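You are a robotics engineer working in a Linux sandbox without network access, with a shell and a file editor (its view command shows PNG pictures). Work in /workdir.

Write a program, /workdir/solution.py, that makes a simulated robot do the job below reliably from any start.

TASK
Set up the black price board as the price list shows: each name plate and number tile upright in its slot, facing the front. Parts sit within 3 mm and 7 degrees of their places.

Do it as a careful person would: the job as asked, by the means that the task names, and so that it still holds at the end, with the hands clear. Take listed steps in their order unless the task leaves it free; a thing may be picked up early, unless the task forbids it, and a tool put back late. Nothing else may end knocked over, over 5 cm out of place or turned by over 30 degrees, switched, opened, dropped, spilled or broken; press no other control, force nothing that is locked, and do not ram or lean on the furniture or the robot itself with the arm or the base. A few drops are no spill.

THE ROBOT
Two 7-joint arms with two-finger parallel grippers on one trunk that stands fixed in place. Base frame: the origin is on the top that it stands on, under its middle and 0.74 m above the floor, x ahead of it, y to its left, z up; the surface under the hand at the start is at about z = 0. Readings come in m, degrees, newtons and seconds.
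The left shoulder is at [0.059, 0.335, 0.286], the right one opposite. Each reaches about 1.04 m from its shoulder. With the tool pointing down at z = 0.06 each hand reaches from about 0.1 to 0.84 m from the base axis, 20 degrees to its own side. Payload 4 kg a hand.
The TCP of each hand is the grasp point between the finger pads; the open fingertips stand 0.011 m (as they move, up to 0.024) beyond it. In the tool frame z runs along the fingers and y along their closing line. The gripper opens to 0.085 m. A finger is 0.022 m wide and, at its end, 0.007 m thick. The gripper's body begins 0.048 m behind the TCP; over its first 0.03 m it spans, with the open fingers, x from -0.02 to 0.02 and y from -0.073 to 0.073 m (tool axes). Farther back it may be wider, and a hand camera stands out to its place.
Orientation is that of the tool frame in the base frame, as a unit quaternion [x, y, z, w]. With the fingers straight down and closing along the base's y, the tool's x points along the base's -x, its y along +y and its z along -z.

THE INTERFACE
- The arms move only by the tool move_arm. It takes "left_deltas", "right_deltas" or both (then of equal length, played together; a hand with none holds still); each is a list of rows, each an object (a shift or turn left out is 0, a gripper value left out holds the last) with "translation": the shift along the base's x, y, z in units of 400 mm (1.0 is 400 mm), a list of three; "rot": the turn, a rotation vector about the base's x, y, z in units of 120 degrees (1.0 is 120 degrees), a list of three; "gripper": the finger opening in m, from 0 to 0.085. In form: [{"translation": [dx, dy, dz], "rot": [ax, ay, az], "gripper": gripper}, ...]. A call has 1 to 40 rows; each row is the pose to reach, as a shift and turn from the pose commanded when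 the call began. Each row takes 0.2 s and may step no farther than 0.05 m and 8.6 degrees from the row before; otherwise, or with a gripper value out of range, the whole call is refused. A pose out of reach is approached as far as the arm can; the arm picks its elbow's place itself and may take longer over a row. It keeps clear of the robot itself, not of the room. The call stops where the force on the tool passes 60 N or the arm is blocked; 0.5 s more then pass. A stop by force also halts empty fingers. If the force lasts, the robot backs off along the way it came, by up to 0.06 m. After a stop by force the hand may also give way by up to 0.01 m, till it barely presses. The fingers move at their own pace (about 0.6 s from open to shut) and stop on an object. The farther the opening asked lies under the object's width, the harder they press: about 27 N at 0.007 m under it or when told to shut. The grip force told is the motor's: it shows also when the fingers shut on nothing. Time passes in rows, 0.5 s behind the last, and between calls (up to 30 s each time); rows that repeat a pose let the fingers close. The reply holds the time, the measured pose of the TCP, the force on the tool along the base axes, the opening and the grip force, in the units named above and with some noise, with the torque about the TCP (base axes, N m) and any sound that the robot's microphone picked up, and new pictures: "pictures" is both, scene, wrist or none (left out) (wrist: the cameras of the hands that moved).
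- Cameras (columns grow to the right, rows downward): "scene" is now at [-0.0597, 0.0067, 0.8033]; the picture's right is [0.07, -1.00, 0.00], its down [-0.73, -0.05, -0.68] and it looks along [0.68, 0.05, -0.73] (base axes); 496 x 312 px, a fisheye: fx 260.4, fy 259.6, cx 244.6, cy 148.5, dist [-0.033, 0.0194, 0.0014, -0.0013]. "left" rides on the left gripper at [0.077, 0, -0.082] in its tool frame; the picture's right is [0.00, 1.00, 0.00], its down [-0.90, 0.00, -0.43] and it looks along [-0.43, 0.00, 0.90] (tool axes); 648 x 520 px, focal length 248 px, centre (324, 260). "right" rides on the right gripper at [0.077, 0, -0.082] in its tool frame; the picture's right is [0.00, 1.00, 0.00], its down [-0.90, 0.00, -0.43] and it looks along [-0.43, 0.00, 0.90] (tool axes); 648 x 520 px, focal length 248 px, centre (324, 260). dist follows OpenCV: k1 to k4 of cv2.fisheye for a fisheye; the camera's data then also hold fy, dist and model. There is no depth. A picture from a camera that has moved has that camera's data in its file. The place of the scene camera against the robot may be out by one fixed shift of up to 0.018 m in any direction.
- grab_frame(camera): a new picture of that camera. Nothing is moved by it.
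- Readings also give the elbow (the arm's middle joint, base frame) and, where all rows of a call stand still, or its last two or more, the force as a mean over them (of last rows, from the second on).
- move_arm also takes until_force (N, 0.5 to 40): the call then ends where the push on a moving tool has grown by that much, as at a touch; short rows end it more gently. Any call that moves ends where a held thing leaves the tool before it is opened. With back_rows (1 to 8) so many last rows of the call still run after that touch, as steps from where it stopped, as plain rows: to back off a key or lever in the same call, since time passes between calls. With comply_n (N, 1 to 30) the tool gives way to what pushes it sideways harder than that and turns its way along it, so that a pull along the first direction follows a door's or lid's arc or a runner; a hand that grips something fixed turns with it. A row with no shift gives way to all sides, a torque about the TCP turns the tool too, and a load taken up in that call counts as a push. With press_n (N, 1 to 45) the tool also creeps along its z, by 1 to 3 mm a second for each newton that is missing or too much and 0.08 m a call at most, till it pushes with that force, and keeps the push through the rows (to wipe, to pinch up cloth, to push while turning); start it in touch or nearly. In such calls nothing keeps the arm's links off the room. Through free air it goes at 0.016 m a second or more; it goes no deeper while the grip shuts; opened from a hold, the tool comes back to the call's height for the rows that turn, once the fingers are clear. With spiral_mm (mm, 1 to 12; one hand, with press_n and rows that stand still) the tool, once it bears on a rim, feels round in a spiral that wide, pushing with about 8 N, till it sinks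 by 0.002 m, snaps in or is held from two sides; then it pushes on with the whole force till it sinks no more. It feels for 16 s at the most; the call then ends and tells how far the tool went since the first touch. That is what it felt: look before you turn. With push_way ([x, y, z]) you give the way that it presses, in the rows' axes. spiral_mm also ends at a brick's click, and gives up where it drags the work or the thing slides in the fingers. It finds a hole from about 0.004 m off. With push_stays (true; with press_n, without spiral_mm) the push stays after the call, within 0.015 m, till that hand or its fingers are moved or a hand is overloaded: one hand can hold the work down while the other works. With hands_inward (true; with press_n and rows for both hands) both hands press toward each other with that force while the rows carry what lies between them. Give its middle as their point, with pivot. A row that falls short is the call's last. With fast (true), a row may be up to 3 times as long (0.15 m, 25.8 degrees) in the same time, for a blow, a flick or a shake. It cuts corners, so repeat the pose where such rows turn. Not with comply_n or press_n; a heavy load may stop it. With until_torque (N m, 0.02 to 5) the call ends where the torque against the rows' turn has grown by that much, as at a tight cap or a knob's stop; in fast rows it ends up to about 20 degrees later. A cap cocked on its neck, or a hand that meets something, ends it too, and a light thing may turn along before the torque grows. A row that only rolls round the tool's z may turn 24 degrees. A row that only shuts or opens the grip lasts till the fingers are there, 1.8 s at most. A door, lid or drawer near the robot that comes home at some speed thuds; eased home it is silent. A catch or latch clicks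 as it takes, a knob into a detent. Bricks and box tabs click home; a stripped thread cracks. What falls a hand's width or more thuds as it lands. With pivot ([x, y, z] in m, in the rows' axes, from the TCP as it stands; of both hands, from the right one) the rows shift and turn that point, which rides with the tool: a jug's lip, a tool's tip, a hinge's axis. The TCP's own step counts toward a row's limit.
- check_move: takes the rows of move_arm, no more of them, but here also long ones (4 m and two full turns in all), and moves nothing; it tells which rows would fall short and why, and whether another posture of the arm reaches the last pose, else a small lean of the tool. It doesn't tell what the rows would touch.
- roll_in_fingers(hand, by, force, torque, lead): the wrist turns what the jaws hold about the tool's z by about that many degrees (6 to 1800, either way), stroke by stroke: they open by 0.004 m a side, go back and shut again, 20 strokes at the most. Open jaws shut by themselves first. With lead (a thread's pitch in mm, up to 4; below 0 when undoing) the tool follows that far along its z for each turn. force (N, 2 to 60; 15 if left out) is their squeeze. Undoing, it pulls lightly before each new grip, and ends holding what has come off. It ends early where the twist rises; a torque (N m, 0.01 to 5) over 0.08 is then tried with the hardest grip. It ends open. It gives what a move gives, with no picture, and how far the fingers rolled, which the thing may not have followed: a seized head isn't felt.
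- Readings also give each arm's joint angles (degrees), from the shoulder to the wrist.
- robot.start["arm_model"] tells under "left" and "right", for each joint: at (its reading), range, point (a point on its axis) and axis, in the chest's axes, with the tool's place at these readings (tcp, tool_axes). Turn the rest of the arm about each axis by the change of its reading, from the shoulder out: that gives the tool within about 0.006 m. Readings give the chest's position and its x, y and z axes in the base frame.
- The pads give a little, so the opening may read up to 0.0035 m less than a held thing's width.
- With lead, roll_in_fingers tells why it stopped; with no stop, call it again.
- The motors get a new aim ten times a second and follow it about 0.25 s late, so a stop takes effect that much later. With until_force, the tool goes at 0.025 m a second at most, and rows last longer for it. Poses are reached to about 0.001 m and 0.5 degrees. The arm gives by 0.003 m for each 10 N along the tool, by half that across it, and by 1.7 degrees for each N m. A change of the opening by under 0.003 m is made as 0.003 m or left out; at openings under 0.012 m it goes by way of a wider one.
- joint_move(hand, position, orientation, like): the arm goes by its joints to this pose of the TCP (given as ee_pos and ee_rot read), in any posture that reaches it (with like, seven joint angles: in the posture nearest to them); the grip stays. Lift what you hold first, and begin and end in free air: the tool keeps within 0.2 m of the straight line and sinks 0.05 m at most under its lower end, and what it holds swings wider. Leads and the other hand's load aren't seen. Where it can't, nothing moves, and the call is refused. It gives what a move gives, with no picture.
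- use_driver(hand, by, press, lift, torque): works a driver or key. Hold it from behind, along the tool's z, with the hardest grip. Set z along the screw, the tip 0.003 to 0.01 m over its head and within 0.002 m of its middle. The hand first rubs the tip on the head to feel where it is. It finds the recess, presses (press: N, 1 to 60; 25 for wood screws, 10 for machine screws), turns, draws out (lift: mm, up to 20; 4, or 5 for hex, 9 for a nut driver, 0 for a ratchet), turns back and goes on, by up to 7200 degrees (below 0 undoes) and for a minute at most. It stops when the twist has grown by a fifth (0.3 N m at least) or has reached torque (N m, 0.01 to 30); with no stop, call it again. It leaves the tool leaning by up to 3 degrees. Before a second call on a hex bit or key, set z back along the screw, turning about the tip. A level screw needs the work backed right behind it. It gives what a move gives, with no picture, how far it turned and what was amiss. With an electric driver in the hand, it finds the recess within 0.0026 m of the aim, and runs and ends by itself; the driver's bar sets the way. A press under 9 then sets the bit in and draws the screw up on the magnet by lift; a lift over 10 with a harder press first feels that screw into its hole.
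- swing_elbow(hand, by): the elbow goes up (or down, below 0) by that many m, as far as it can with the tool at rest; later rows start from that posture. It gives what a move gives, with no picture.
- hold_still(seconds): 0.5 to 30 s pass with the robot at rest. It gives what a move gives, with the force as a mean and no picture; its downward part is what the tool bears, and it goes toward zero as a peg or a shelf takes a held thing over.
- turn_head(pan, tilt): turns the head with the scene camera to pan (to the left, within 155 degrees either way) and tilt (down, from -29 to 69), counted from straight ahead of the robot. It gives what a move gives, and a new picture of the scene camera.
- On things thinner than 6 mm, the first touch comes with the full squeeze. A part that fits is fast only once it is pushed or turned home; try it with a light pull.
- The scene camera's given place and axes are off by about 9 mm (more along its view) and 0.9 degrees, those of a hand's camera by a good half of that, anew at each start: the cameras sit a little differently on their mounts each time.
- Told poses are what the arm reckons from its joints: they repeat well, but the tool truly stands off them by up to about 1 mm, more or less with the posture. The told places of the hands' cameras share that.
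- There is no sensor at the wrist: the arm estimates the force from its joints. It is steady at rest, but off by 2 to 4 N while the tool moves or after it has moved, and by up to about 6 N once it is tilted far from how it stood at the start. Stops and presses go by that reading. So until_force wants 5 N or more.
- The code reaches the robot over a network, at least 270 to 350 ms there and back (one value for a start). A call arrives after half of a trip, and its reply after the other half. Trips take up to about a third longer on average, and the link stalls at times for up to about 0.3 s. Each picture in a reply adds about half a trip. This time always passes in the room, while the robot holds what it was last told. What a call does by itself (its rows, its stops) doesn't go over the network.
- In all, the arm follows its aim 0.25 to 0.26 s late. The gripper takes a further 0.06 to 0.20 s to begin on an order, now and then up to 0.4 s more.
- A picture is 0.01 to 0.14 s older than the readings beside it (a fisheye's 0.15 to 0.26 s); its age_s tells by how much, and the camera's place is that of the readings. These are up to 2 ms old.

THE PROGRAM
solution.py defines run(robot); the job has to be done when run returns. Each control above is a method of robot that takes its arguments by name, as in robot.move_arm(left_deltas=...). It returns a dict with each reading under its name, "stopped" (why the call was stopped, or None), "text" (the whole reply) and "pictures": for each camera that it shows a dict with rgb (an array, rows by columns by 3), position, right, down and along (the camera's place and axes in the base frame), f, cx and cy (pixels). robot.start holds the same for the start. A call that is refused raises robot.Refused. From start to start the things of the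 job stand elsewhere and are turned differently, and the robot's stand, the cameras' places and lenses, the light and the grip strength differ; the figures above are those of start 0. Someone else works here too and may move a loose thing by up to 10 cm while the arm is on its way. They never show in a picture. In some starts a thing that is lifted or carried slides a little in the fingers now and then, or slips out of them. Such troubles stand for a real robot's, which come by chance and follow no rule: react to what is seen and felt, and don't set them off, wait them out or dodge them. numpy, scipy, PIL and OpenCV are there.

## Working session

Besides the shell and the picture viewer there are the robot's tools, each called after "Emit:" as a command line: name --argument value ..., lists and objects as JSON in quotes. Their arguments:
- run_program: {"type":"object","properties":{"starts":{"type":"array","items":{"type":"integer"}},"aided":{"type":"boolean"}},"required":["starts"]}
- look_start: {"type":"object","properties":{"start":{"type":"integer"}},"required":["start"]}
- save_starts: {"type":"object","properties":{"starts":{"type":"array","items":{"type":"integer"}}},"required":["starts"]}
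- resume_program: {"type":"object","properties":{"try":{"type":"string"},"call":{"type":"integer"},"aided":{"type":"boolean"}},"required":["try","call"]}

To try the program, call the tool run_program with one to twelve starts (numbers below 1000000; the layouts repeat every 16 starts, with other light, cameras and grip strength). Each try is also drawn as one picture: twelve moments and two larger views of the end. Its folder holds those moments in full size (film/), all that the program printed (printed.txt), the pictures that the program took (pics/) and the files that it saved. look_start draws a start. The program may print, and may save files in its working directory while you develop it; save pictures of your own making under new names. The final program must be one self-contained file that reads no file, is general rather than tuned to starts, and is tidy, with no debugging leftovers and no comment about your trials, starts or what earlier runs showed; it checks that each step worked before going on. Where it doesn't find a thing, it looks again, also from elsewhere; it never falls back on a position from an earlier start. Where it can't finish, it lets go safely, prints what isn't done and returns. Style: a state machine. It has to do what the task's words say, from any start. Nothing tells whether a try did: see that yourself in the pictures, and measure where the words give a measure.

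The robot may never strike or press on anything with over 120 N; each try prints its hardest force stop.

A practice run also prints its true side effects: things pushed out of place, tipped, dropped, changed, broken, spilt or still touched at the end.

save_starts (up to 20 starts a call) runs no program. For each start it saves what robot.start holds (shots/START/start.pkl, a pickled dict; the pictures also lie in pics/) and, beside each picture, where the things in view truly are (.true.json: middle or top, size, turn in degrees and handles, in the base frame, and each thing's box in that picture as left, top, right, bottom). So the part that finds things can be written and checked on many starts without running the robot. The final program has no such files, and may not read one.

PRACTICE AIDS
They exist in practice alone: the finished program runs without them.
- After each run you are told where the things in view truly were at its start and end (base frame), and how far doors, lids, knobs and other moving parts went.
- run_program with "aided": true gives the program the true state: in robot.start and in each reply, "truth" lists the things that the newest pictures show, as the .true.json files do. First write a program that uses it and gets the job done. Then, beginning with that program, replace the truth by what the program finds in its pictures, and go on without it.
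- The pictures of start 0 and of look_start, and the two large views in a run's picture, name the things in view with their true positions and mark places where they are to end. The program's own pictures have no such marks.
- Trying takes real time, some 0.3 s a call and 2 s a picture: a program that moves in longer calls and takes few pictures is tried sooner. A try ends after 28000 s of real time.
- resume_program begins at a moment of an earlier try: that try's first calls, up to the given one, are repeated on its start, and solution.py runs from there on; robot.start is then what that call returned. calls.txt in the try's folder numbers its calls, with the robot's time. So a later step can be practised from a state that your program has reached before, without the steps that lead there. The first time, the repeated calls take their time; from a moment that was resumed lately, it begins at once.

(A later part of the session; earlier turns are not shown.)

```bash
cd /workdir/dev; cat p1_vision.py
```

```text
"""Set up the price board as the price list shows.

Everything is found with the hand cameras, by fitting box models to the edges
in a picture. A state machine (class Job) reads the list and the racks and then
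carries one part after the other from its rack to its slot on the board.

Lengths are in m and angles in degrees; poses are 4 x 4 matrices. In the frame
of a stand or part, x runs to the right as seen from its front, y to its back
and z up.
"""
import itertools
from collections import Counter
from contextlib import suppress
from dataclasses import dataclass
from enum import Enum, auto
from functools import lru_cache

import cv2
import numpy as np
from numpy.linalg import inv, norm
from scipy.ndimage import gaussian_filter, gaussian_filter1d, map_coordinates
from scipy.optimize import least_squares, linear_sum_assignment
from scipy.spatial.transform import Rotation


class Trouble(Exception):
    """A step did not work."""


class NoWay(Trouble):
    """An arm cannot get to a pose."""


# ---------------------------------------------------------------- poses

def frame(shift=(0, 0, 0), turn=(0, 0, 0)):
    """Pose, or stack of poses, from a shift and a rotation vector."""
    axes = Rotation.from_rotvec(np.array(turn, float), degrees=True).as_matrix()
    pose = np.zeros(np.broadcast_shapes(np.shape(shift), np.shape(turn))[:-1] + (4, 4))
    pose[..., :3, :3], pose[..., :3, 3], pose[..., 3, 3] = axes, shift, 1
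    return pose


def offset(six):
    return frame(six[..., :3], six[..., 3:])


def shift_and_turn(pose):
    return np.r_[pose[:3, 3], Rotation.from_matrix(pose[:3, :3]).as_rotvec(degrees=True)]


def apply(pose, points):
    return np.asarray(points) @ np.swapaxes(pose[..., :3, :3], -1, -2) + (
        pose[..., None, :3, 3] if pose.ndim > 2 else pose[:3, 3])


def yaw_of(pose):
    return np.degrees(np.arctan2(pose[1, 0], pose[0, 0]))


def level(pose):
    """The nearest pose that stands upright on the table."""
    return frame((*pose[:2, 3], 0), (0, 0, yaw_of(pose)))


def raised(pose, by):
    return frame((0, 0, by)) @ pose


def gap(pose, other):
    """Distance and angle between two poses."""
    six = shift_and_turn(inv(pose) @ other)
    return np.array([norm(six[:3]), norm(six[3:])])


def unit(vectors):
    return vectors / np.maximum(norm(vectors, axis=-1, keepdims=True), 1e-12)


def wrap(angle):
    return (angle + 180) % 360 - 180


def ramp(value, low, high):
    return np.clip((value - low) / (high - low), 0, 1)


def grid(*axes):
    return np.array(list(itertools.product(*axes)), float)


# ---------------------------------------------------------------- solids
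# A solid is a pose and, in its frame, boxes as (low corner, high corner).

def box(size):
    return np.array([np.outer((-0.5, 0.5), size)])


def slab(height):
    """A solid that fills everything below this height."""
    return np.eye(4), np.array([((-2, -2, -1), (2, 2, height))])


def box_points(low, high, pitch):
    """Points on the faces of a box."""
    points = grid(*(np.linspace(a, b, 2 + int((b - a) / pitch)) for a, b in zip(low, high)))
    return points[np.any((points == low) | (points == high), axis=1)]


def clearance(points, solids):
    """Least distance of points from solids; below 0 inside one."""
    least = np.inf
    for pose, boxes in solids:
        local = apply(inv(pose), points)
        for low, high in boxes:
            beyond = np.maximum(low - local, local - high)
            distance = norm(np.maximum(beyond, 0), axis=-1) + np.minimum(beyond.max(-1), 0)
            least = np.minimum(least, distance.min(-1))
    return least


def first_hit(origins, rays, solids):
    """After how many of their lengths rays meet a solid."""
    nearest = np.inf
    for pose, boxes in solids:
        starts = np.moveaxis(apply(inv(pose), origins), -1, 0).astype(np.float32)
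        paces = np.moveaxis(1 / (rays @ pose[:3, :3] + 1e-9), -1, 0).astype(np.float32)
        for corners in boxes.astype(np.float32):
            cuts = [((low - start) * pace, (high - start) * pace)
                    for low, high, start, pace in zip(*corners, starts, paces)]
            enter, leave = np.max([np.minimum(*cut) for cut in cuts], 0), np.min([np.maximum(*cut) for cut in cuts], 0)
            nearest = np.where((0 < enter) & (enter < leave), np.minimum(nearest, enter), nearest)
    return nearest


# ---------------------------------------------------------------- pictures

UP = np.array([0, 0, 1.0])
DOWN = frame(turn=(0, 180, 0))  # a tool that points down
MOUNT = frame((0.077, 0, -0.082), (0, -25.5, 0)) @ frame(turn=(0, 0, 90))
FINGERS = np.array([(268, 258), (380, 258), (404, 300), (455, 312), (648, 470),
                    (648, 520), (0, 520), (0, 470), (193, 312), (244, 300)])


class View:
    """A hand camera's picture, with the poses of the camera and the tool."""

    def __init__(self, picture, tool, mount):
        self.rgb = picture["rgb"].astype(np.float32)
        self.f = picture["f"]
        self.centre = np.array([picture["cx"], picture["cy"]]) - 0.5
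        self.tool, self.camera = tool, tool @ mount
        self.free = np.zeros(self.rgb.shape[:2], np.uint8)
        self.free[4:-4, 4:-4] = 1
        cv2.fillPoly(self.free, [FINGERS], 0)
        self.depth = np.full(self.free.shape, np.inf, np.float32)
        self.directions = self.edge_directions()
        self.signs = None  # where the picture shows a part that is being sought

    def project(self, pose, points):
        local = apply(inv(self.camera) @ pose, points)
        return self.centre + self.f * local[..., :2] / np.maximum(local[..., 2:], 1e-3)

    def mask(self, pose, size):
        """Leave out of all fits what a box of this size covers."""
        corners = self.project(pose, grid(*np.outer(size, (-0.5, 0.5))))
        cv2.fillConvexPoly(self.free, cv2.convexHull(corners.round().astype(np.int32)), 0)

    def depth_of(self, solids):
        """For each pixel, how far along the camera's axis it meets one of these solids."""
        rows, columns = np.indices(self.free.shape, np.float32)
        rays = np.dstack([columns - self.centre[0], rows - self.centre[1], np.full_like(rows, self.f)]) / self.f
        return first_hit(self.camera[:3, 3], rays @ self.camera[:3, :3].T, solids)

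    def shows(self, pose, points):
        """Which points are in the picture, and hidden by nothing that is known."""
        pixels, depth = self.project(pose, points), apply(inv(self.camera) @ pose, points)[..., 2]
        return (self.nearest(self.free, pixels) > 0) & (depth < self.nearest(self.depth, pixels) + 0.003)

    def nearest(self, image, pixels):
        """Values of an image at these pixels; those of its rim outside it."""
        rows, columns = self.free.shape
        at = (pixels + 0.5).astype(int)
        return image[at[..., 1].clip(0, rows - 1), at[..., 0].clip(0, columns - 1)]

    def colours(self, pixels):
        return np.stack([map_coordinates(self.rgb[..., c], [pixels[..., 1], pixels[..., 0]],
                                         order=1, mode="nearest") for c in range(3)], -1)

    def edge_directions(self):
        """Normals of colour steps and of bright lines, as vectors of twice their angle."""
        smooth = cv2.GaussianBlur(self.rgb, (0, 0), 0.8)
        dx, dy = (cv2.Sobel(smooth, -1, *order, scale=1 / 8) for order in ((1, 0), (0, 1)))
        steps = np.dstack([(dx * dx - dy * dy).mean(2), (2 * dx * dy).mean(2)])
        steps /= (dx * dx + dy * dy).mean(2)[..., None] + 16
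        xx, xy, yy = (cv2.Sobel(smooth.mean(2), -1, *order, scale=1 / 4)
                      for order in ((2, 0), (1, 1), (0, 2)))
        lines = np.dstack([yy - xx, -2 * xy]) * (xx + yy < 0)[..., None]
        lines /= norm(lines, axis=2, keepdims=True) + 8
        return [cv2.GaussianBlur(image, (0, 0), 1.0) for image in (steps, 1.5 * lines)]

    def table_colour(self):
        pixels = self.project(np.eye(4), grid(np.arange(0.05, 0.6, 0.01), np.arange(-0.6, 0.6, 0.01), [0]))
        colours = self.nearest(self.rgb, pixels[self.nearest(self.free, pixels) > 0])
        plain = colours[np.ptp(colours, axis=1) < 0.2 * colours.max(1)]
        return np.median(plain, axis=0) if len(plain) else np.full(3, 128.0)

    def materials(self):
        """For each material a map, from 0 to 1, of where the picture shows it."""
        rgb = cv2.GaussianBlur(self.rgb, (0, 0), 0.8) / self.table_colour()
        red, green, blue = np.moveaxis(rgb, 2, 0)
        light = rgb.max(2)
        chroma = np.ptp(rgb, axis=2) / (light + 0.15)
        coloured = ramp(chroma, 0.14, 0.24)
        warm = ramp((green - blue) / (np.abs(red - blue) + 0.02), 0.15, 0.3) * (red > green)
        vivid = np.maximum(ramp(chroma, 0.52, 0.62), ramp(chroma, 0.25, 0.35) * (1 - warm))
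        white = ramp(light, 1.1, 1.25) * (1 - coloured)
        wood = coloured * warm
        return {"black": ramp(-light, -0.72, -0.6) * (1 - ramp(chroma, 0.25, 0.35)),
                "white": white, "vivid": vivid, "paper": ramp(light, 0.7, 0.9) * (1 - coloured),
                "tile rack": np.maximum(wood, 0.5 * white), "plate rack": np.maximum(wood, 0.7 * vivid)}


# ---------------------------------------------------------------- model fitting

STEP, LINE, LINE_END = range(3)


class Model:
    """A rigid thing: boxes that hide what is behind them, marks to fit, and
    patches of known material for finding it from afar."""

    def __init__(self):
        self.boxes, self.marks, self.blind_sides, self.patches, self.rim = [], [], [], [], []

    def add_box(self, middle, size):
        self.boxes.append((np.subtract(middle, np.divide(size, 2)), np.add(middle, np.divide(size, 2))))

    def add_mark(self, place, direction, kind=STEP, blind_side=(0, 0, 0)):
        """A point on an edge or line; it does not show to a camera on its blind side."""
        self.marks.append((*place, *direction, kind))
        self.blind_sides.append(blind_side)

    def add_edge(self, start, end, pitch=0.008, **traits):
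        span = np.subtract(end, start)
        count = max(3, round(norm(span) / pitch))
        for share in (np.arange(count) + 1) / (count + 1):
            self.add_mark(start + share * span, unit(span), **traits)

    def add_outline(self, corners, pitch=0.008):
        for start, end in zip(corners, np.roll(corners, 1, axis=0)):
            self.add_edge(start, end, pitch=pitch)

    def visible_marks(self, view, pose, masked):
        marks = np.array(self.marks)
        rays = apply(inv(pose), view.camera[:3, 3]) - marks[:, :3]
        rays[rays == 0] = 1e-9
        shown = (rays * self.blind_sides).sum(1) <= 0
        for low, high in self.boxes:
            cuts = (np.array([low + 1e-4, high - 1e-4])[:, None] - marks[:, :3]) / rays
            shown &= cuts.max(0).min(1) < np.maximum(cuts.min(0).max(1), 0)
        if masked:
            shown &= view.shows(pose, marks[:, :3])
        return marks[shown]


def rectangle(middle, size):
    """Corners of a level rectangle."""
    return middle + np.array([(-1, -1, 0), (1, -1, 0), (1, 1, 0), (-1, 1, 0)]) * (size[0] / 2, size[1] / 2, 0)


def mark_normals(view, pose, marks):
    """Where the marks fall in the picture, and the directions across them."""
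    pixels = view.project(pose, marks[:, :3])
    along = unit(view.project(pose, marks[:, :3] + 1e-3 * marks[:, 3:6]) - pixels)
    return pixels, np.where(marks[:, 6:] == LINE_END, along, along[:, ::-1] * (-1, 1))


def crosswise(marks):
    """Which marks fix a thing's place along its x."""
    return (np.abs(marks[:, 3]) < 0.5) | (marks[:, 6] == LINE_END)


def sweep(view, model, pose, offsets, masked=True):
    """Of these offsets from a pose, the one whose marks lie best on the picture's edges."""
    marks = model.visible_marks(view, pose, masked)
    x, y = mark_normals(view, pose, marks)[1].T
    doubled = np.stack([x * x - y * y, 2 * x * y], 1) * np.where(crosswise(marks), 3, 1)[:, None]
    poses = pose @ offset(offsets)

    def agreement(kind, image, beyond=0.0):
        some = marks[:, 6] == kind
        pixels = view.project(poses, marks[some, :3] + beyond * marks[some, 3:6])
        return np.einsum("pmk,mk->p", view.nearest(view.directions[image], pixels), doubled[some])

    score = (agreement(STEP, STEP) + agreement(LINE, LINE)
             + (agreement(LINE_END, LINE, 0.002) - agreement(LINE_END, LINE, -0.002)) / 6
             - 1e-3 * norm(offsets / np.maximum(np.abs(offsets).max(0), 1e-9), axis=1))
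    return poses[score.argmax()]


def trace(view, pose, marks, reach):
    """The picture's edges within reach (pixels) of the marks: places, normals, which were found."""
    pixels, normals = mark_normals(view, pose, marks)
    across = np.arange(-reach - 3, reach + 3.1, 0.25)
    sideways = normals[:, ::-1] * (-1, 1) * np.where(marks[:, 6:] == LINE_END, 0.4, 1)
    profiles = np.mean([view.colours((pixels + side * sideways)[:, None] + normals[:, None] * across[:, None])
                        for side in (-1, 0, 1)], axis=0)
    steps = norm(gaussian_filter1d(profiles, 3, axis=1, order=1), axis=2) * 4 / np.sqrt(3)
    lines = gaussian_filter1d(profiles.mean(2), 4.5, axis=1, order=2) * -16
    response = np.where(marks[:, 6:] == LINE, lines, steps)
    before, middle, after = response[:, :-2], response[:, 1:-1], response[:, 2:]
    across = across[1:-1]
    peak = (middle > before) & (middle >= after) & (middle > 2.5) & (np.abs(across) <= reach)
    merit = peak * np.sqrt(np.abs(middle)) * np.exp(-(across / reach) ** 2)
    best = np.arange(len(marks)), merit.argmax(1)
    bend = np.minimum((before - 2 * middle + after)[best], -1e-6)
    found = across[best[1]] + (0.125 * (before - after)[best] / bend).clip(-0.2, 0.2)
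    return pixels + normals * found[:, None], normals, peak[best]


@dataclass
class Fit:
    pose: np.ndarray
    marks: np.ndarray
    matched: np.ndarray

    @property
    def share(self):
        return self.matched.sum() / (len(self.marks) + 3)

    @property
    def quality(self):
        """Share of matched marks, among the lengthwise or the crosswise ones, whichever is less."""
        cross = crosswise(self.marks)
        return min(self.matched[some].sum() / (some.sum() + 3) for some in (cross, ~cross))


def fit(views, model, prior, spread, start=None, masked=True, reaches=(4, 2.5, 1.5)):
    """Fit a model's marks to pictures. Spread: how far the pose may be from the prior, by axis."""
    spread = np.array(spread, float)
    six = np.zeros(6) if start is None else shift_and_turn(inv(prior) @ start) / spread
    probes = np.vstack([np.zeros(6), 1e-3 * np.eye(6)])
    for reach in reaches:
        pose = prior @ offset(six * spread)
        marks = [model.visible_marks(view, pose, masked) for view in views]
        traces = [trace(view, pose, some, reach) for view, some in zip(views, marks)]
        found = np.hstack([hits for _, _, hits in traces])
        for tolerance in (reach / 2, reach / 3, reach / 4, reach / 4):
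            poses = prior @ offset((six + probes) * spread)
            misses = np.hstack([((view.project(poses, some[:, :3]) - places) * normals).sum(2)
                                for view, some, (places, normals, _) in zip(views, marks, traces)])
            slopes = (misses[1:] - misses[0]) / 1e-3
            weighted = slopes * found / (1 + (misses[0] / tolerance) ** 2) / 0.4 ** 2
            six -= np.linalg.solve(weighted @ slopes.T + np.eye(6), weighted @ misses[0] + six)
    return Fit(prior @ offset(six * spread), np.vstack(marks), found & (np.abs(misses[0]) < 0.8))


def best_fit(fits):
    return max(fits, key=lambda found: found.matched.sum() * found.quality, default=None)


def track(view, model, pose, calibrated, span=6):
    """Fit a thing that stands on the table near this pose."""
    pixel = norm(view.camera[:3, 3] - pose[:3, 3] - (0, 0, 0.06)) / view.f
    shifts = 2 * pixel * np.arange(-span, span + 1)
    turns = np.degrees(2 * pixel / 0.12) * np.arange(-4, 5)
    heights = [0] if calibrated else [-0.008, 0, 0.008]
    starts = pose, sweep(view, model, pose, grid(shifts, shifts, heights, [0], [0], turns))
    height, tilt = (0.0015, 0.2) if calibrated else (0.008, 0.8)
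    return best_fit(fit([view], model, level(start), (0.02, 0.02, height, tilt, tilt, 5), start) for start in starts)


def search(view, model, calibrated):
    """The best fit of a thing that may stand anywhere on the table."""
    maps = view.materials()
    maps = {name: np.where(view.free, image, 0.3) for name, image in maps.items()}
    material, points = model.patches[0]
    spots = grid(np.arange(0.05, 0.7, 0.01), np.arange(-0.7, 0.7, 0.01), [0])
    pixels = view.project(np.eye(4), spots + (0, 0, points[:, 2].mean()))
    spots = spots[view.nearest(cv2.blur(maps[material], (21, 21)) * view.free, pixels) > 0.35]
    guesses = []
    for yaw in range(0, 360, 6):
        poses = frame(spots, (0, 0, yaw))
        score = sum(view.nearest(maps[name], view.project(poses, points)).mean(1)
                    for name, points in model.patches)
        if model.rim:
            rim = [view.nearest(maps[material], view.project(poses, points)) for points in model.rim]
            score -= np.min(rim, axis=0).mean(1)
        guesses += [(score[k], yaw, spots[k]) for k in np.argsort(-score)[:40]]
    tried = []
    for _, yaw, spot in sorted(guesses, key=lambda guess: -guess[0]):
        if len(tried) < 8 and all(abs(wrap(yaw - y)) > 10 or norm(spot - s) > 0.025 for y, s in tried):
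            tried.append((yaw, spot))
    return best_fit(track(view, model, frame(spot, (0, 0, yaw)), calibrated) for yaw, spot in tried)


def camera_mount(sightings):
    """A camera's pose in the tool frame, from (view, board's pose) pairs."""
    corners = grid((-0.12, 0.12), (-0.06, 0.06), (0.02, 0.09))
    seen = [apply(inv(view.camera) @ pose, corners) for view, pose in sightings]
    guess = level(sightings[-1][1])

    def misfit(values):
        board = apply(guess @ offset(values[6:]), corners)
        misses = [apply(view.tool @ MOUNT @ offset(values[:6]), local) - board
                  for (view, _), local in zip(sightings, seen)]
        spread = (0.006, 0.006, 0.006, 0.7, 0.7, 0.7, 1, 1, 0.0005, 0.1, 0.1, 10)
        return np.r_[np.ravel(misses) / 0.001, values / spread]

    return MOUNT @ offset(least_squares(misfit, np.zeros(12), x_scale="jac").x[:6])


# ---------------------------------------------------------------- the things of the job

TILE, PLATE, THICK, TALL = 0.04, 0.12, 0.008, 0.06
FLOOR, DEPTH, PLAY = 0.01, 0.014, 0.0008


@dataclass(eq=False)
class Slot:
    stand: "Stand"
    row: int
    x: float
    width: float
    filled: bool

    @property
    def seat(self):
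        """Pose of the middle of a seated part, in the stand's frame."""
        y, top = self.stand.step(self.row)
        return frame((self.x, y, top - DEPTH + TALL / 2))

    @property
    def pose(self):
        return self.stand.pose @ self.seat

    @property
    def column(self):
        return [slot for slot in self.stand.slots if slot.row == self.row].index(self)

    @property
    def name(self):
        return f"{f'digit {self.column}' if self.column else 'name plate'} of step {self.row + 1} from below"


class Stand:
    """A flight of steps with slots in them: the board or a rack."""

    def __init__(self, name, material, width, rows, run, rise, slots, filled):
        self.name, self.material, self.width = name, material, width
        self.rows, self.run, self.rise = rows, run, rise
        self.slots = [Slot(self, row, x, size, filled) for row in range(rows) for x, size in slots]
        self.pose = None

    def step(self, row):
        return (row - (self.rows - 1) / 2) * self.run, FLOOR + DEPTH + row * self.rise

    def model(self):
        model, tops, rim = Model(), [], []
        for row in range(self.rows):
            y, top = self.step(row)
            model.add_box((0, y, top / 2), (self.width, self.run, top))
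            corners = rectangle((0, y, top), (self.width, self.run))
            model.add_edge(*corners[:2], 0.014)
            if row == self.rows - 1:
                model.add_edge(*corners[2:], 0.014)
            for end, outward in ((corners[[0, 3]], -1), (corners[[1, 2]], 1)):
                model.add_edge(*end, blind_side=(outward * (self.material == "black"), 0, 0))
                model.add_edge(*end * (1, 1, 0))
            tops += list(grid(np.linspace(-0.44, 0.44, 8) * self.width, (y - 0.017, y + 0.017), [top]))
            rim += list(grid((-self.width / 2 - 0.015, self.width / 2 + 0.015), (y - 0.015, y + 0.015), [top]))
        for row, side in ((0, -1), (self.rows - 1, 1)):
            y, top = self.step(row)
            rim += list(grid(np.linspace(-0.4, 0.4, 6) * self.width, [y + side * (self.run / 2 + 0.015)], [top]))
        model.patches.append((self.material, np.array(tops)))
        model.rim = [np.array(rim), np.array(rim) * (1, 1, 0)]
        for slot in self.slots:
            if slot.filled:
                model.add_box(slot.seat[:3, 3], (slot.width, THICK, TALL))
        self.add_details(model)
        return model

    def solid(self):
        return self.pose, np.array(self.model().boxes)

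    def add_details(self, model):
        raise NotImplementedError


class Rack(Stand):
    def add_details(self, model):
        tops = []
        for slot in self.slots:
            if slot.filled:
                top = slot.seat[:3, 3] + (0, 0, TALL / 2)
                model.add_outline(rectangle(top, (slot.width, THICK)))
                tops += [top + (share * slot.width, 0, 0) for share in (-0.3, 0, 0.3)]
            else:
                model.add_outline(rectangle((slot.x, *self.step(slot.row)), (slot.width + 2 * PLAY, THICK + 2 * PLAY)))
        if tops:
            model.patches.append(("white" if self.slots[0].width == TILE else "vivid", np.array(tops)))


class Board(Stand):
    TABS = ((-0.022, 0.026, 0.04), (0.048, 0.01, 0.012), (0.164, 0.026, 0.03))

    def __init__(self):
        super().__init__("price board", "black", 0.356, 3, 0.058, 0.03,
                         [(-0.098, PLATE), (0.018, TILE), (0.078, TILE), (0.124, TILE)], False)

    def add_details(self, model):
        for row in range(self.rows):
            y, top = self.step(row)
            for x, width, height in self.TABS:
                model.add_box((x, y, top + height / 2), (width + 0.002, 0.008, height))
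        for slot, side in itertools.product(self.slots, (-1, 1)):
            y, top = self.step(slot.row)
            ends = grid(slot.x + np.array([-1, 1]) * (slot.width / 2 + PLAY), [y + side * 0.00605], [top])
            model.add_edge(*ends, kind=LINE)
            for end, outward in 2 * list(zip(ends, (-1, 1))):
                model.add_mark(end, (outward, 0, 0), LINE_END)


class PriceList:
    """The leaning card: for each step, from the lowest up, a coloured label and three digits."""
    name = "price list"
    CARD = frame((0, -0.0965, 0), (60, 0, 0))
    ROWS, DIGITS = (0.1125, 0.173, 0.2335), (0.08, 0.117, 0.142)
    LABEL_X, LABEL = -0.045, (0.152, 0.048)

    def __init__(self):
        self.pose = None

    def solid(self, margin=0.003):
        """The card and its prop."""
        return self.pose @ self.CARD, np.array([((-0.21, 0, -0.17), (0.21, 0.31, 0))]) + [[-margin], [margin]]

    def label_points(self, row):
        """Points on a label, around its lettering."""
        return apply(self.CARD, grid(self.LABEL_X + np.linspace(-0.065, 0.065, 8),
                                     self.ROWS[row] + np.array([-0.018, 0.018]), [0]))

    def model(self):
        model = Model()
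        model.add_outline(apply(self.CARD, rectangle((0, 0.155, 0), (0.42, 0.304))), 0.02)
        for y in self.ROWS:
            model.add_outline(apply(self.CARD, rectangle((self.LABEL_X, y, 0), self.LABEL)))
        paper = np.r_[grid((-0.13, 0.038), self.ROWS, [0]), grid(np.linspace(-0.19, 0.19, 8), (0.02, 0.065), [0])]
        model.patches = [("vivid", np.vstack([self.label_points(row) for row in range(3)])),
                         ("paper", apply(self.CARD, paper))]
        return model


def part_size(width):
    return np.array([width, THICK, TALL])


@lru_cache
def part_model(width):
    """A tile or plate, with the chamfer round its foot."""
    model, rise, inset = Model(), 0.003, 0.002
    model.add_box((0, 0, rise / 2), (width, THICK, TALL - rise))
    model.add_box((0, 0, 0), part_size(width) - (2 * inset, 2 * inset, 0))
    top, waist = (rectangle((0, 0, z), (width, THICK)) for z in (TALL / 2, rise - TALL / 2))
    for corners in (top, waist, rectangle((0, 0, -TALL / 2), part_size(width) - 2 * inset)):
        model.add_outline(corners, 0.005)
    for start, end in zip(top, waist):
        model.add_edge(start, end, pitch=0.006)
    return model


def held_part(view, guess, width):
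    """Fit a part in the fingers of the camera's own hand, which sees it edge on; it may have slid down."""
    model, sideways, none = part_model(width), np.linspace(-0.003, 0.003, 25), [0]
    start = sweep(view, model, guess, grid(none, sideways, none, none, none, none), False)
    slides = grid(sideways[::2], none, np.arange(-0.02, 0.0041, 0.0005), none, range(-2, 3), none)
    return best_fit(fit([view], model, guess, (0.0007, 0.002, 0.006, 0.5, 0.3, 0.5), pose, False, (2.5, 2, 2))
                    for pose in (guess, sweep(view, model, start, slides, False)))


def shown_part(view, tool, grip, width):
    """Fit a part in the other hand; it may have shifted and turned between the finger pads."""
    model, guess, axes = part_model(width), tool @ inv(grip), grip[:3, :3]
    shifts = np.arange(-0.016, 0.0161, 0.001)
    slides = grid(shifts, [0], shifts, [0], range(-18, 19, 2), [0])
    start = sweep(view, model, guess, (slides.reshape(-1, 2, 3) @ axes.T).reshape(-1, 6))
    closing = np.abs(axes[:, 1])
    spread = np.r_[0.005 - 0.004 * closing, 1 + 4 * closing]
    return best_fit(fit([view], model, pose, spread, reaches=(5, 3, 2, 1.5)) for pose in (guess, start))


def recheck(view, width, pose):
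    """Fit a part whose pose is known closely."""
    return fit([view], part_model(width), pose, (0.0007, 0.0007, 0.0007, 0.5, 0.5, 0.5))


def stands_in(view, slot):
    """Whether a picture shows a part seated in this slot."""
    view.depth = view.depth_of([slot.stand.solid()])
    found = fit([view], part_model(slot.width), slot.pose, (0.0007, 0.001, 0.0007, 1, 0.5, 0.5))
    return found.share > 0.5 and np.all(gap(found.pose, slot.pose) < (0.003, 5))


# ---------------------------------------------------------------- reading

def glyph(view, pose, size):
    """The dark sign on a patch of this size about a pose's origin (x right, y up), scaled to a norm."""
    def patch(x, y):
        points = np.stack(np.broadcast_arrays(x[None, :], y[:, None], 0.0), -1)
        return view.colours(view.project(pose, points.reshape(-1, 3))).mean(1).reshape(len(y), len(x))

    x, y = np.linspace(-0.5, 0.5, 36) * size[0], np.linspace(0.5, -0.5, 48) * size[1]
    grey = patch(x, y)
    dark, light = np.percentile(grey, (3, 85))
    ink = ((light - grey) / max(light - dark, 1)).clip(0, 1)
    count, pieces, stats, middles = cv2.connectedComponentsWithStats((ink > 0.45).astype(np.uint8))
    if count < 2 or light - dark < 0.25 * light:
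        return np.zeros(24 * 18)
    central = stats[1:, 4] / (1 + (norm(middles[1:] - (18, 24), axis=1) / 8) ** 2)
    ink *= cv2.dilate((pieces == 1 + central.argmax()).astype(np.uint8), np.ones((5, 5), np.uint8))
    moments = cv2.moments(ink)
    scale = np.sqrt(moments["mu02"] / moments["m00"]) / 5.5
    aspect = (x[1] - x[0]) / (y[0] - y[1])
    warp = np.array([[scale / aspect, 0, moments["m10"] / moments["m00"] - 8.5 * scale / aspect],
                     [0, scale, moments["m01"] / moments["m00"] - 11.5 * scale]])
    sign = cv2.warpAffine(ink, warp, (18, 24), flags=cv2.INTER_LINEAR | cv2.WARP_INVERSE_MAP)
    sign = cv2.GaussianBlur(sign, (0, 0), 0.7) - cv2.GaussianBlur(sign, (0, 0), 3)
    return unit((sign - sign.mean()).ravel())


def hue(view, pose, points):
    """The colour at these points as a unit vector, whatever its brightness and paleness."""
    colour = np.median(view.colours(view.project(pose, points)), axis=0) / view.table_colour()
    return unit(colour - colour.mean())


def part_look(view, pose, width):
    """What tells a part at this pose from the others: a plate's colour or a tile's digit."""
    if width == PLATE:
        return hue(view, pose, grid(np.linspace(-0.05, 0.05, 15), [0], [TALL / 2]))
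    return glyph(view, pose @ frame((0, -THICK / 2, 0.007), (90, 0, 0)), (0.032, 0.04))


def listed_look(view, pose, slot):
    """The same for what the price list at this pose shows for a slot of the board."""
    if slot.width == PLATE:
        return hue(view, pose, PriceList().label_points(slot.row))
    place = frame((PriceList.DIGITS[slot.column - 1], PriceList.ROWS[slot.row] + 0.001, 0))
    return glyph(view, pose @ PriceList.CARD @ place, (0.028, 0.042))


def new_things():
    return (Board(),
            Rack("number rack", "tile rack", 0.22, 3, 0.058, 0.03,
                 [(x, TILE) for x in (-0.081, -0.027, 0.027, 0.081)], True),
            Rack("plate rack", "plate rack", 0.15, 4, 0.052, 0.026, [(0, PLATE)], True),
            PriceList())
```

```bash
cd /workdir/dev; cat p1b_stray.py p2_arm.py p2b_grips.py
```

```text
# ---------------------------------------------------------------- a part that has fallen

def part_signs(view, known, colour):
    """A map, from 0 to 1, of where a picture shows a plate of this hue, or else a tile; known solids left out."""
    rgb = cv2.GaussianBlur(view.rgb, (0, 0), 0.8) / view.table_colour()
    if colour is None:
        light = rgb.max(2)
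        around = cv2.morphologyEx(light, cv2.MORPH_OPEN, np.ones((65, 65)))
        pale = ramp(-np.ptp(rgb, axis=2) / (light + 0.15), -0.24, -0.14)
        signs = pale * ramp(light, 1.03, 1.18) * ramp(light / (around + 0.01), 1.15, 1.3)
    else:
        signs = view.materials()["vivid"] * ramp(unit(rgb - rgb.mean(2, keepdims=True)) @ colour, 0.92, 0.96)
    explained = cv2.dilate(np.uint8(view.depth_of(known) < view.depth + 0.003), np.ones((5, 5)))
    signs = cv2.morphologyEx(signs * view.free * (1 - explained), cv2.MORPH_OPEN, np.ones((3, 3)))
    signs = cv2.morphologyEx(signs, cv2.MORPH_CLOSE, np.ones((13, 13)))
    return cv2.GaussianBlur(np.where(explained, 0.4, signs), (0, 0), 1.2)


def likely_spots(views, middle, reach):
    """Places within reach of a point at which two or more pictures show signs of the part, the best first."""
    axes = (*(np.arange(at - reach, at + reach, 0.005) for at in middle[:2]), np.arange(0.006, 0.17, 0.005))
    points = np.stack(np.meshgrid(*axes, indexing="ij"), -1)
    votes = sum(view.shows(np.eye(4), points) * (2 * view.nearest(view.signs, view.project(np.eye(4), points)) - 1)
                for view in views)
    mass, spots = gaussian_filter(ramp(votes, 1, 2.5), (2, 2, 1.5)), []
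    mass *= ramp(-norm(points[..., :2] - middle[:2], axis=-1), -reach, 0)
    while mass.max() > 0.002 and len(spots) < 3:
        spots.append(points[np.unravel_index(mass.argmax(), mass.shape)])
        mass[norm(points[..., :2] - spots[-1][:2], axis=-1) < 0.06] = 0
    return spots


@lru_cache
def part_faces(width):
    """Points on the faces of a part, and for each its outward normal times the area that it stands for."""
    size, counts, points, normals = part_size(width), (7 if width == PLATE else 4, 2, 5), [], []
    for axis, sign in itertools.product(np.eye(3), (-1, 1)):
        face = size * grid(*([sign / 2] if flat else (np.arange(count) + 0.5) / count - 0.5
                             for flat, count in zip(axis, counts)))
        points += list(face)
        normals += len(face) * [sign * axis * size.prod() / (size @ axis) / len(face)]
    return np.array(points), np.array(normals)


def coverage(views, poses, width):
    """The pixels with signs that a part covers at these poses, less those without; a tile's sides may be dull."""
    points, normals = part_faces(width)
    places, outward = apply(poses, points), normals @ np.swapaxes(poses[:, :3, :3], 1, 2)
    lit = 1 if width == PLATE else ramp(unit(outward)[..., 2], 0.1, 0.7)
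    total = -1e5 * np.maximum(-places[..., 2].min(1), 0)
    for view in views:
        rays = view.camera[:3, 3] - places
        area = np.maximum((rays * outward).sum(2), 0) / norm(rays, axis=2) ** 3 * view.f ** 2
        seen = view.nearest(view.signs, view.project(poses, points))
        total += (area * view.shows(poses, points) * ((0.3 + lit) * seen - 0.05 - 0.5 * lit)).sum(1)
    return total


def refit_part(views, width, pose):
    """Fits of a part near this pose, with either end as its foot."""
    return [fit(views, part_model(width), pose @ frame(turn=(0, roll, 0)), (0.005, 0.005, 0.005, 8, 8, 8),
                reaches=(6, 4, 3, 2, 1.5)) for roll in (0, 180)]


def find_part(views, width, spot):
    """The best fit of a part that stands, lies or leans near this spot; any face may be its front."""
    random, fits = np.random.default_rng(0), []
    for rest, sway in (((0, 0, 0), 0), ((0, 90, 0), 0), ((90, 0, 0), 0),
                       ((30, 0, 0), 1), ((70, 0, 0), 1), ((69, 69, 69), 1)):
        poses = frame(spot, grid([0], [0], range(0, 360, 12))) @ frame(turn=rest)
        for shrink in 0.78 ** np.arange(13):
            poses = poses[random.integers(len(poses), size=500)]
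            places, turns = poses[:, :3, 3], random.normal(0, min(10, 30 * shrink), (500, 3)) * (sway, sway, 1)
            poses = frame(random.normal(places, 0.018 * shrink), turns) @ frame(-places) @ poses
            poses = poses[np.argsort(-coverage(views, poses, width))[:25]]
        fits += refit_part(views, width, poses[0])
    for _ in range(16):
        fits = [max(fits, key=lambda found: found.matched.sum() * found.share)]
        fits += refit_part(views, width, fits[0].pose @ offset(random.normal(0, (0.007, 0.003, 0.007, 3, 3, 3))))
    return max(fits, key=lambda found: found.matched.sum() * found.share)


def printed_way(view, pose, width):
    """A part's pose, turned so that the face in view is its upright front; None if that face is plain.

    The print stands above the middle, so it leaves a wider border at the foot."""
    if apply(inv(pose), view.camera[:3, 3])[1] > 0:
        pose = pose @ frame(turn=(0, 0, 180))
    points = grid(np.linspace(-0.36, 0.36, 30) * width, [-THICK / 2], np.linspace(-0.021, 0.021, 29))
    shown = view.shows(pose, points)
    if shown.mean() < 0.3:
        return None
    shade = np.log(view.colours(view.project(pose, points)).min(1) + 10)
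    ground = np.percentile(shade[shown], 30 if width == PLATE else 70)
    ink = (shown & (np.abs(shade - ground) > 0.6)).reshape(30, 29)
    if ink.sum() < 0.06 * shown.sum():
        return None
    rows = np.minimum(ink.sum(0), 4) - 2 * shown.reshape(30, 29).mean(0)
    upright = rows[-8:].sum() - rows[:8].sum()
    return None if abs(upright) < 4 else pose @ frame(turn=(0, 180 * (upright < 0), 0))


# ---------------------------------------------------------------- arms

OPEN = 0.024
PASS, CARRY = 0.19, 0.23  # heights of the TCP at which an empty and a loaded hand clear the stands


def at_least(pose, height):
    return raised(pose, max(0, height - pose[2, 3]))


def backed(tool, distance):
    return tool @ frame((0, 0, -distance))


def course(start, goal, pace):
    """Tool poses, a row apart, on the straight way from start to goal."""
    count = 1 + int(np.max(gap(start, goal) / (pace, 6)))
    return start @ offset(np.linspace(0, shift_and_turn(inv(start) @ goal), count + 1)[1:])


def fingertip(opening):
    """How far the fingertips stand beyond the TCP."""
    return np.sqrt(0.057 ** 2 - (opening / 2 - 0.0055) ** 2) - 0.033


@lru_cache
def hand_boxes(opening):
    """Fingers, body, wrist and camera as (low corner, high corner) in the tool frame."""
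    tip, half = fingertip(opening), opening / 2
    body = min(half + 0.05, 0.073)
    boxes = [((-0.02, -body, -0.078), (0.02, body, -0.045)), ((-0.045, -0.055, -0.3), (0.045, 0.055, -0.078)),
             ((0.04, -0.025, -0.13), (0.1, 0.025, -0.075))]
    for wide, thick, start, end in ((0.011, 0.007, 0, 0.02), (0.013, 0.017, 0.02, 0.033), (0.018, 0.032, 0.033, 0.07)):
        boxes += [((-wide, y, tip - end), (wide, y + thick, tip - start)) for y in (half, -half - thick)]
    return np.array(boxes)


@lru_cache
def hand_points(opening, pitch):
    return np.vstack([box_points(low, high, pitch) for low, high in hand_boxes(opening)])


class Arm:
    UPPER_ARM, FOREARM, HAND = 0.4208, 0.3143, 0.3095
    MAST = (-0.07, 0)

    def __init__(self, robot, side, reading):
        self.robot, self.side, self.reading = robot, side, reading
        self.sign = 1 if side == "left" else -1
        self.shoulder = np.add(robot.start["chest position"], robot.start["arm_model"][side]["point"][1])
        self.mount, self.calibrated = MOUNT, False
        self.view = View(robot.start["pictures"][side], self.pose, self.mount)
        self.verdicts = {}  # whether it reaches the poses that have been asked about
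        self.scatter = np.zeros(3)  # how far the tool is thought to stand off its commanded place
        self.opening = OPEN  # what the fingers were last opened to
        self.span, self.load = 0, np.zeros((0, 3))  # the width of what they hold, and points on it in the tool frame

    @property
    def pose(self):
        turn = Rotation.from_quat(self.reading[f"{self.side}_ee_rot"]).as_rotvec(degrees=True)
        return frame(self.reading[f"{self.side}_ee_pos"], turn)

    @property
    def width(self):
        return self.reading[f"{self.side}_width"]

    @property
    def holds(self):
        return self.span > 0 and abs(self.width - self.span) < 0.0045

    @property
    def outline(self):
        return np.vstack([hand_points(round(self.width, 2), 0.06), self.load])

    def posture(self, tool):
        """The joint angles for this pose of the tool, with the elbow up."""
        x, y, z = wrist = apply(tool, (0, 0, -self.HAND)) - self.shoulder
        upper, lower = self.UPPER_ARM, self.FOREARM
        elbow = np.arccos(np.clip((wrist @ wrist - upper ** 2 - lower ** 2) / (2 * upper * lower), -1, 1))
        lean = np.arctan2(np.hypot(x, y), z) - np.arctan2(lower * np.sin(elbow), upper + lower * np.cos(elbow))
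        bearing = np.arctan2(y, x)
        hand = Rotation.from_euler("ZY", (bearing, lean + elbow)).as_matrix().T @ tool[:3, :3]
        twist, bend = np.arctan2(hand[1, 2], hand[0, 2]), np.arccos(np.clip(hand[2, 2], -1, 1))
        roll = np.arctan2(-hand[2, 1], hand[2, 0])
        if abs(twist) > np.radians(100):
            twist, bend, roll = twist + np.pi, -bend, roll + np.pi
        return wrap(np.degrees((-self.sign * bearing, lean, 0, elbow, self.sign * twist, bend, self.sign * roll)))

    def tool_poses(self, postures):
        """The reverse of posture, for a stack of them."""
        bearing, lean, swivel, elbow, twist, bend, roll = np.array(postures).T[..., None]
        about_y, about_z = np.array([0, 1, 0]), np.array([0, 0, self.sign])
        return (frame(self.shoulder, -bearing * about_z) @ frame(turn=lean * about_y) @ frame(turn=swivel * about_z)
                @ frame((0, 0, self.UPPER_ARM), elbow * about_y) @ frame((0, 0, self.FOREARM), twist * about_z)
                @ frame(turn=bend * about_y) @ frame((0, 0, self.HAND), (roll + 180) * about_z))

    def strain(self, tool):
        """0 for an easy pose, about 1 for one at a limit of the arm or next to the robot's body."""
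        bearing, _, _, elbow, twist, bend, roll = np.abs(self.posture(tool))
        hand = apply(tool, [(0, 0, 0), MOUNT[:3, 3], (0, 0, -self.HAND / 2), (0, 0, -self.HAND)])
        mast, *bases = (norm(hand[:, :2] - post, axis=1).min()
                        for post in (self.MAST, self.shoulder[:2], self.shoulder[:2] * (1, -1)))
        excess = ((elbow - 127) / 17, (57 - elbow) / 40, (bearing - 100) / 50, (twist - 90) / 80,
                  (bend - 85) / 30, (20 - bend) / 20, (roll - 115) / 55,
                  (0.18 - mast) / 0.05, (0.14 - min(bases)) / 0.04)
        return np.sum(np.maximum(excess, 0) ** 2)

    def rows(self, poses):
        now = self.pose
        return [{"translation": ((pose[:3, 3] - now[:3, 3] + self.scatter) / 0.4).tolist(),
                 "rot": (shift_and_turn(pose @ inv(now))[3:] / 120).tolist()} for pose in poses]

    def reaches(self, tool):
        """Whether the arm gets to a pose in some posture that keeps clear of the robot."""
        key = tool.tobytes()
        if key not in self.verdicts:
            text = self.robot.check_move(**{f"{self.side}_deltas": self.rows([tool])})["text"]
            self.verdicts[key] = "fall short" not in text or "another posture" in text
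        return self.verdicts[key]

    def routes(self, goal, solids):
        """Ways to a pose by the joints, straight or by one more pose: the best first, and only clear ones."""
        start, end = np.array(self.reading[f"{self.side}_joint angles"]), self.posture(goal)
        middle, chord = self.tool_poses([(start + end) / 2])[0], (self.pose + goal)[:3, 3] / 2
        vias = [raised(frame(inward * (chord - middle[:3, 3])) @ middle, up)
                for inward in (0, 0.5, 1) for up in (0, 0.05, 0.1, 0.17)]
        ends = apply(np.array([self.pose, goal]), self.outline)
        margins = [min(0.015, *clearance(ends, [solid])) - 0.008 for solid in solids]
        choices = []
        for route in [[goal]] + [[via, goal] for via in vias]:
            postures = [start, *map(self.posture, route)]
            path = self.tool_poses(np.linspace(postures[:-1], postures[1:], 12 // len(route), axis=1).reshape(-1, 7))
            path[:, :3, 3] += np.linspace(self.pose[:3, 3] - path[0, :3, 3], 0, len(path))
            swept = apply(path, self.outline)
            if all(clearance(swept, [solid]).min() > margin for solid, margin in zip(solids, margins)):
                detour = norm(path[len(path) // 2 - 1:len(path) // 2 + 1, :3, 3].mean(0) - chord)
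                choices.append((max(map(self.strain, path)) + 2 * detour + 0.15 * len(route), route))
        return [route for _, route in sorted(choices, key=lambda choice: choice[0])]

    def note(self, reading):
        """Keep the reading that a move has given, and see that the load is still there."""
        self.reading.update(reading)
        self.scatter = np.zeros(3)
        if self.span and not self.holds:
            raise Trouble("the part has slipped out of the fingers")

    def move(self, rows, **options):
        self.note(self.robot.move_arm(**{f"{self.side}_deltas": rows}, **options))

    def swing(self, goal, solids):
        """Go to a pose by the joints, which keeps the elbow up."""
        for route in self.routes(goal, solids)[:5]:
            try:
                for pose in route:
                    self.note(self.robot.joint_move(
                        hand=self.side, position=pose[:3, 3].tolist(), like=self.posture(pose).tolist(),
                        orientation=Rotation.from_matrix(pose[:3, :3]).as_quat().tolist()))
                    if self.reading["stopped"]:
                        raise Trouble(f"the {self.side} hand was stopped on its way")
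            except self.robot.Refused:
                continue
            self.expect(goal)
            return
        raise NoWay(f"the {self.side} hand finds no way to where it should go")

    def go_to(self, goal, pace=0.02, **options):
        """A short straight move. Tells whether it went without a stop."""
        self.move(self.rows(course(self.pose, goal, max(pace, gap(self.pose, goal)[0] / 38))), **options)
        miss = self.pose[:3, 3] - goal[:3, 3]
        self.scatter = 0.6 * miss * (norm(miss) < 0.002 and not self.reading["stopped"])
        return not self.reading["stopped"]

    def expect(self, goal, within=(0.005, 2)):
        if np.any(gap(self.pose, goal) > within):
            raise Trouble(f"the {self.side} hand did not get where it should")

    def feel_to(self, goal, pace=0.005, force=8):
        """A straight move that ends at a touch. Tells whether it went without one."""
        return self.go_to(goal, pace, until_force=force)

    def feel_round(self):
        """Press down lightly and circle till what the hand holds sinks."""
        self.move(3 * [{}], press_n=9, spiral_mm=3, push_way=[0, 0, -1])

    def rise(self, height):
        if self.pose[2, 3] < height - 0.005:
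            goal = at_least(self.pose, height)
            self.go_to(goal)
            self.expect(goal, (0.012, 4))

    def open(self, opening=OPEN):
        self.opening, self.span, self.load = opening, 0, np.zeros((0, 3))
        if abs(self.width - opening) > 0.002:
            self.move([{"gripper": opening}, {}, {}])
        if self.width < opening - 0.005:
            raise Trouble(f"the {self.side} hand does not open")

    def shut_on(self, span, load):
        self.move([{"gripper": 0}] + 4 * [{}])
        self.span, self.load = span, load
        if not self.holds:
            raise Trouble("the fingers have not got the part")

    def withdraw(self, distance):
        """Let go and draw the fingers back."""
        self.open(self.opening)
        self.feel_to(backed(self.pose, distance), force=12)

    def look(self):
        self.reading.update(self.robot.grab_frame(camera=self.side))
        self.view = View(self.reading["pictures"][self.side], self.pose, self.mount)
        return self.view


# ---------------------------------------------------------------- grips
# A grip is the tool's pose in the frame of the part that it holds.

def top_grip(side, lean):
    """A grip by the faces from the top, with the camera to the left (0) or right (180), leaning toward it."""
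    height = TALL / 2 - 0.01 + 0.014 * np.sin(np.radians(lean)) ** 2
    return frame((0, 0, height), (0, 0, side)) @ frame(turn=(0, -lean, 0)) @ frame((0, 0, 0.012)) @ DOWN


TOP_GRIPS = [top_grip(side, lean) for side in (0, 180) for lean in range(-24, 49, 8)]


def by_the_top(grip, width):
    """Whether a part can be set into a slot with this grip, under the eye of the hand's camera."""
    x, _, z = apply(grip, (0, 0, 0.012))
    upright = abs(grip[1, 1]) > 0.98 and grip[2, 2] < -0.64 and grip[2, 0] < 0.44
    return upright and abs(x) < width / 2 - 0.0105 and 0.014 < z < 0.035


def span_of(grip, width):
    return float(part_size(width)[np.abs(grip[:3, 1]).argmax()])


def squared(grip):
    """The grip once the shut fingers have lined the part up."""
    closing = grip[:3, 1]
    axis = np.round(closing)
    place = grip[:3, 3] * (1 - np.abs(axis))
    return frame(place, np.degrees(np.cross(closing, axis))) @ frame(-grip[:3, 3]) @ grip


@lru_cache
def all_grips(width):
    """Grips by the faces and by the edges as (cost, grip). A good one is firm and leaves room at the part's top."""
    size, grips = part_size(width), []
    angles = np.add.outer((0, 90, 180, 270), (-36, -24, -12, 0, 12, 24, 36, 45)).ravel()
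    for closing, angle in itertools.product(np.eye(3)[size < 0.07], angles):
        section = grid(*(np.arange(0.0005 - side / 2, side / 2, 0.001) if side else [0] for side in size * (1 - closing)))
        pointing = apply(frame(turn=angle * closing), np.roll(closing, 1))
        across = np.cross(closing, pointing)
        for aside in np.arange(-6, 7) * (0.008 if width == PLATE else 0.004):
            depths = section[np.abs(section @ across - aside) < 0.011] @ pointing
            for tip in depths.min(initial=1) + np.array([0.006, 0.009, 0.013, 0.017, 0.022]):
                contact = np.sum(depths < tip)  # in square millimetres
                if contact < 75 or len(depths) == 0:
                    continue
                grip = frame(aside * across + (tip - fingertip(size @ closing)) * pointing)
                grip[:3, :3] = np.c_[across, closing, pointing]
                cost = 60 / contact + 6 * abs(aside) + 0.3 * (width == TILE and closing[2])
                grips += [(cost, grip @ frame(turn=(0, 0, side))) for side in (0, 180)]
    return sorted(grips, key=lambda choice: choice[0])


def closing_in(span, opening):
    """Points that a hand sweeps as it comes up to a part and shuts on it, in the tool frame."""
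    wide, shut = hand_points(round(opening, 3), 0.008), hand_points(span, 0.008)
    return np.vstack([shut, wide, wide - (0, 0, 0.015), wide - (0, 0, 0.03)])


class Relief:
    """The heights of solids around a place, for telling fast what is above them all."""
    PITCH, REACH = 0.0015, 0.3

    def __init__(self, solids, middle):
        self.corner = middle[:2] - self.REACH
        steps = np.arange(0, 2 * self.REACH, self.PITCH)
        origins = np.stack(np.meshgrid(*np.add.outer(self.corner, steps), [1], indexing="ij"), -1)[:, :, 0]
        self.heights = cv2.dilate(1 - first_hit(origins, -UP, solids), np.ones((3, 3)))

    def headroom(self, points):
        """How far the lowest of some points, or of each stack of them, is above the solids."""
        cells = ((points[..., :2] - self.corner) / self.PITCH + 0.5).astype(int).clip(0, len(self.heights) - 1)
        return (points[..., 2] - self.heights[cells[..., 0], cells[..., 1]]).min(-1)
```

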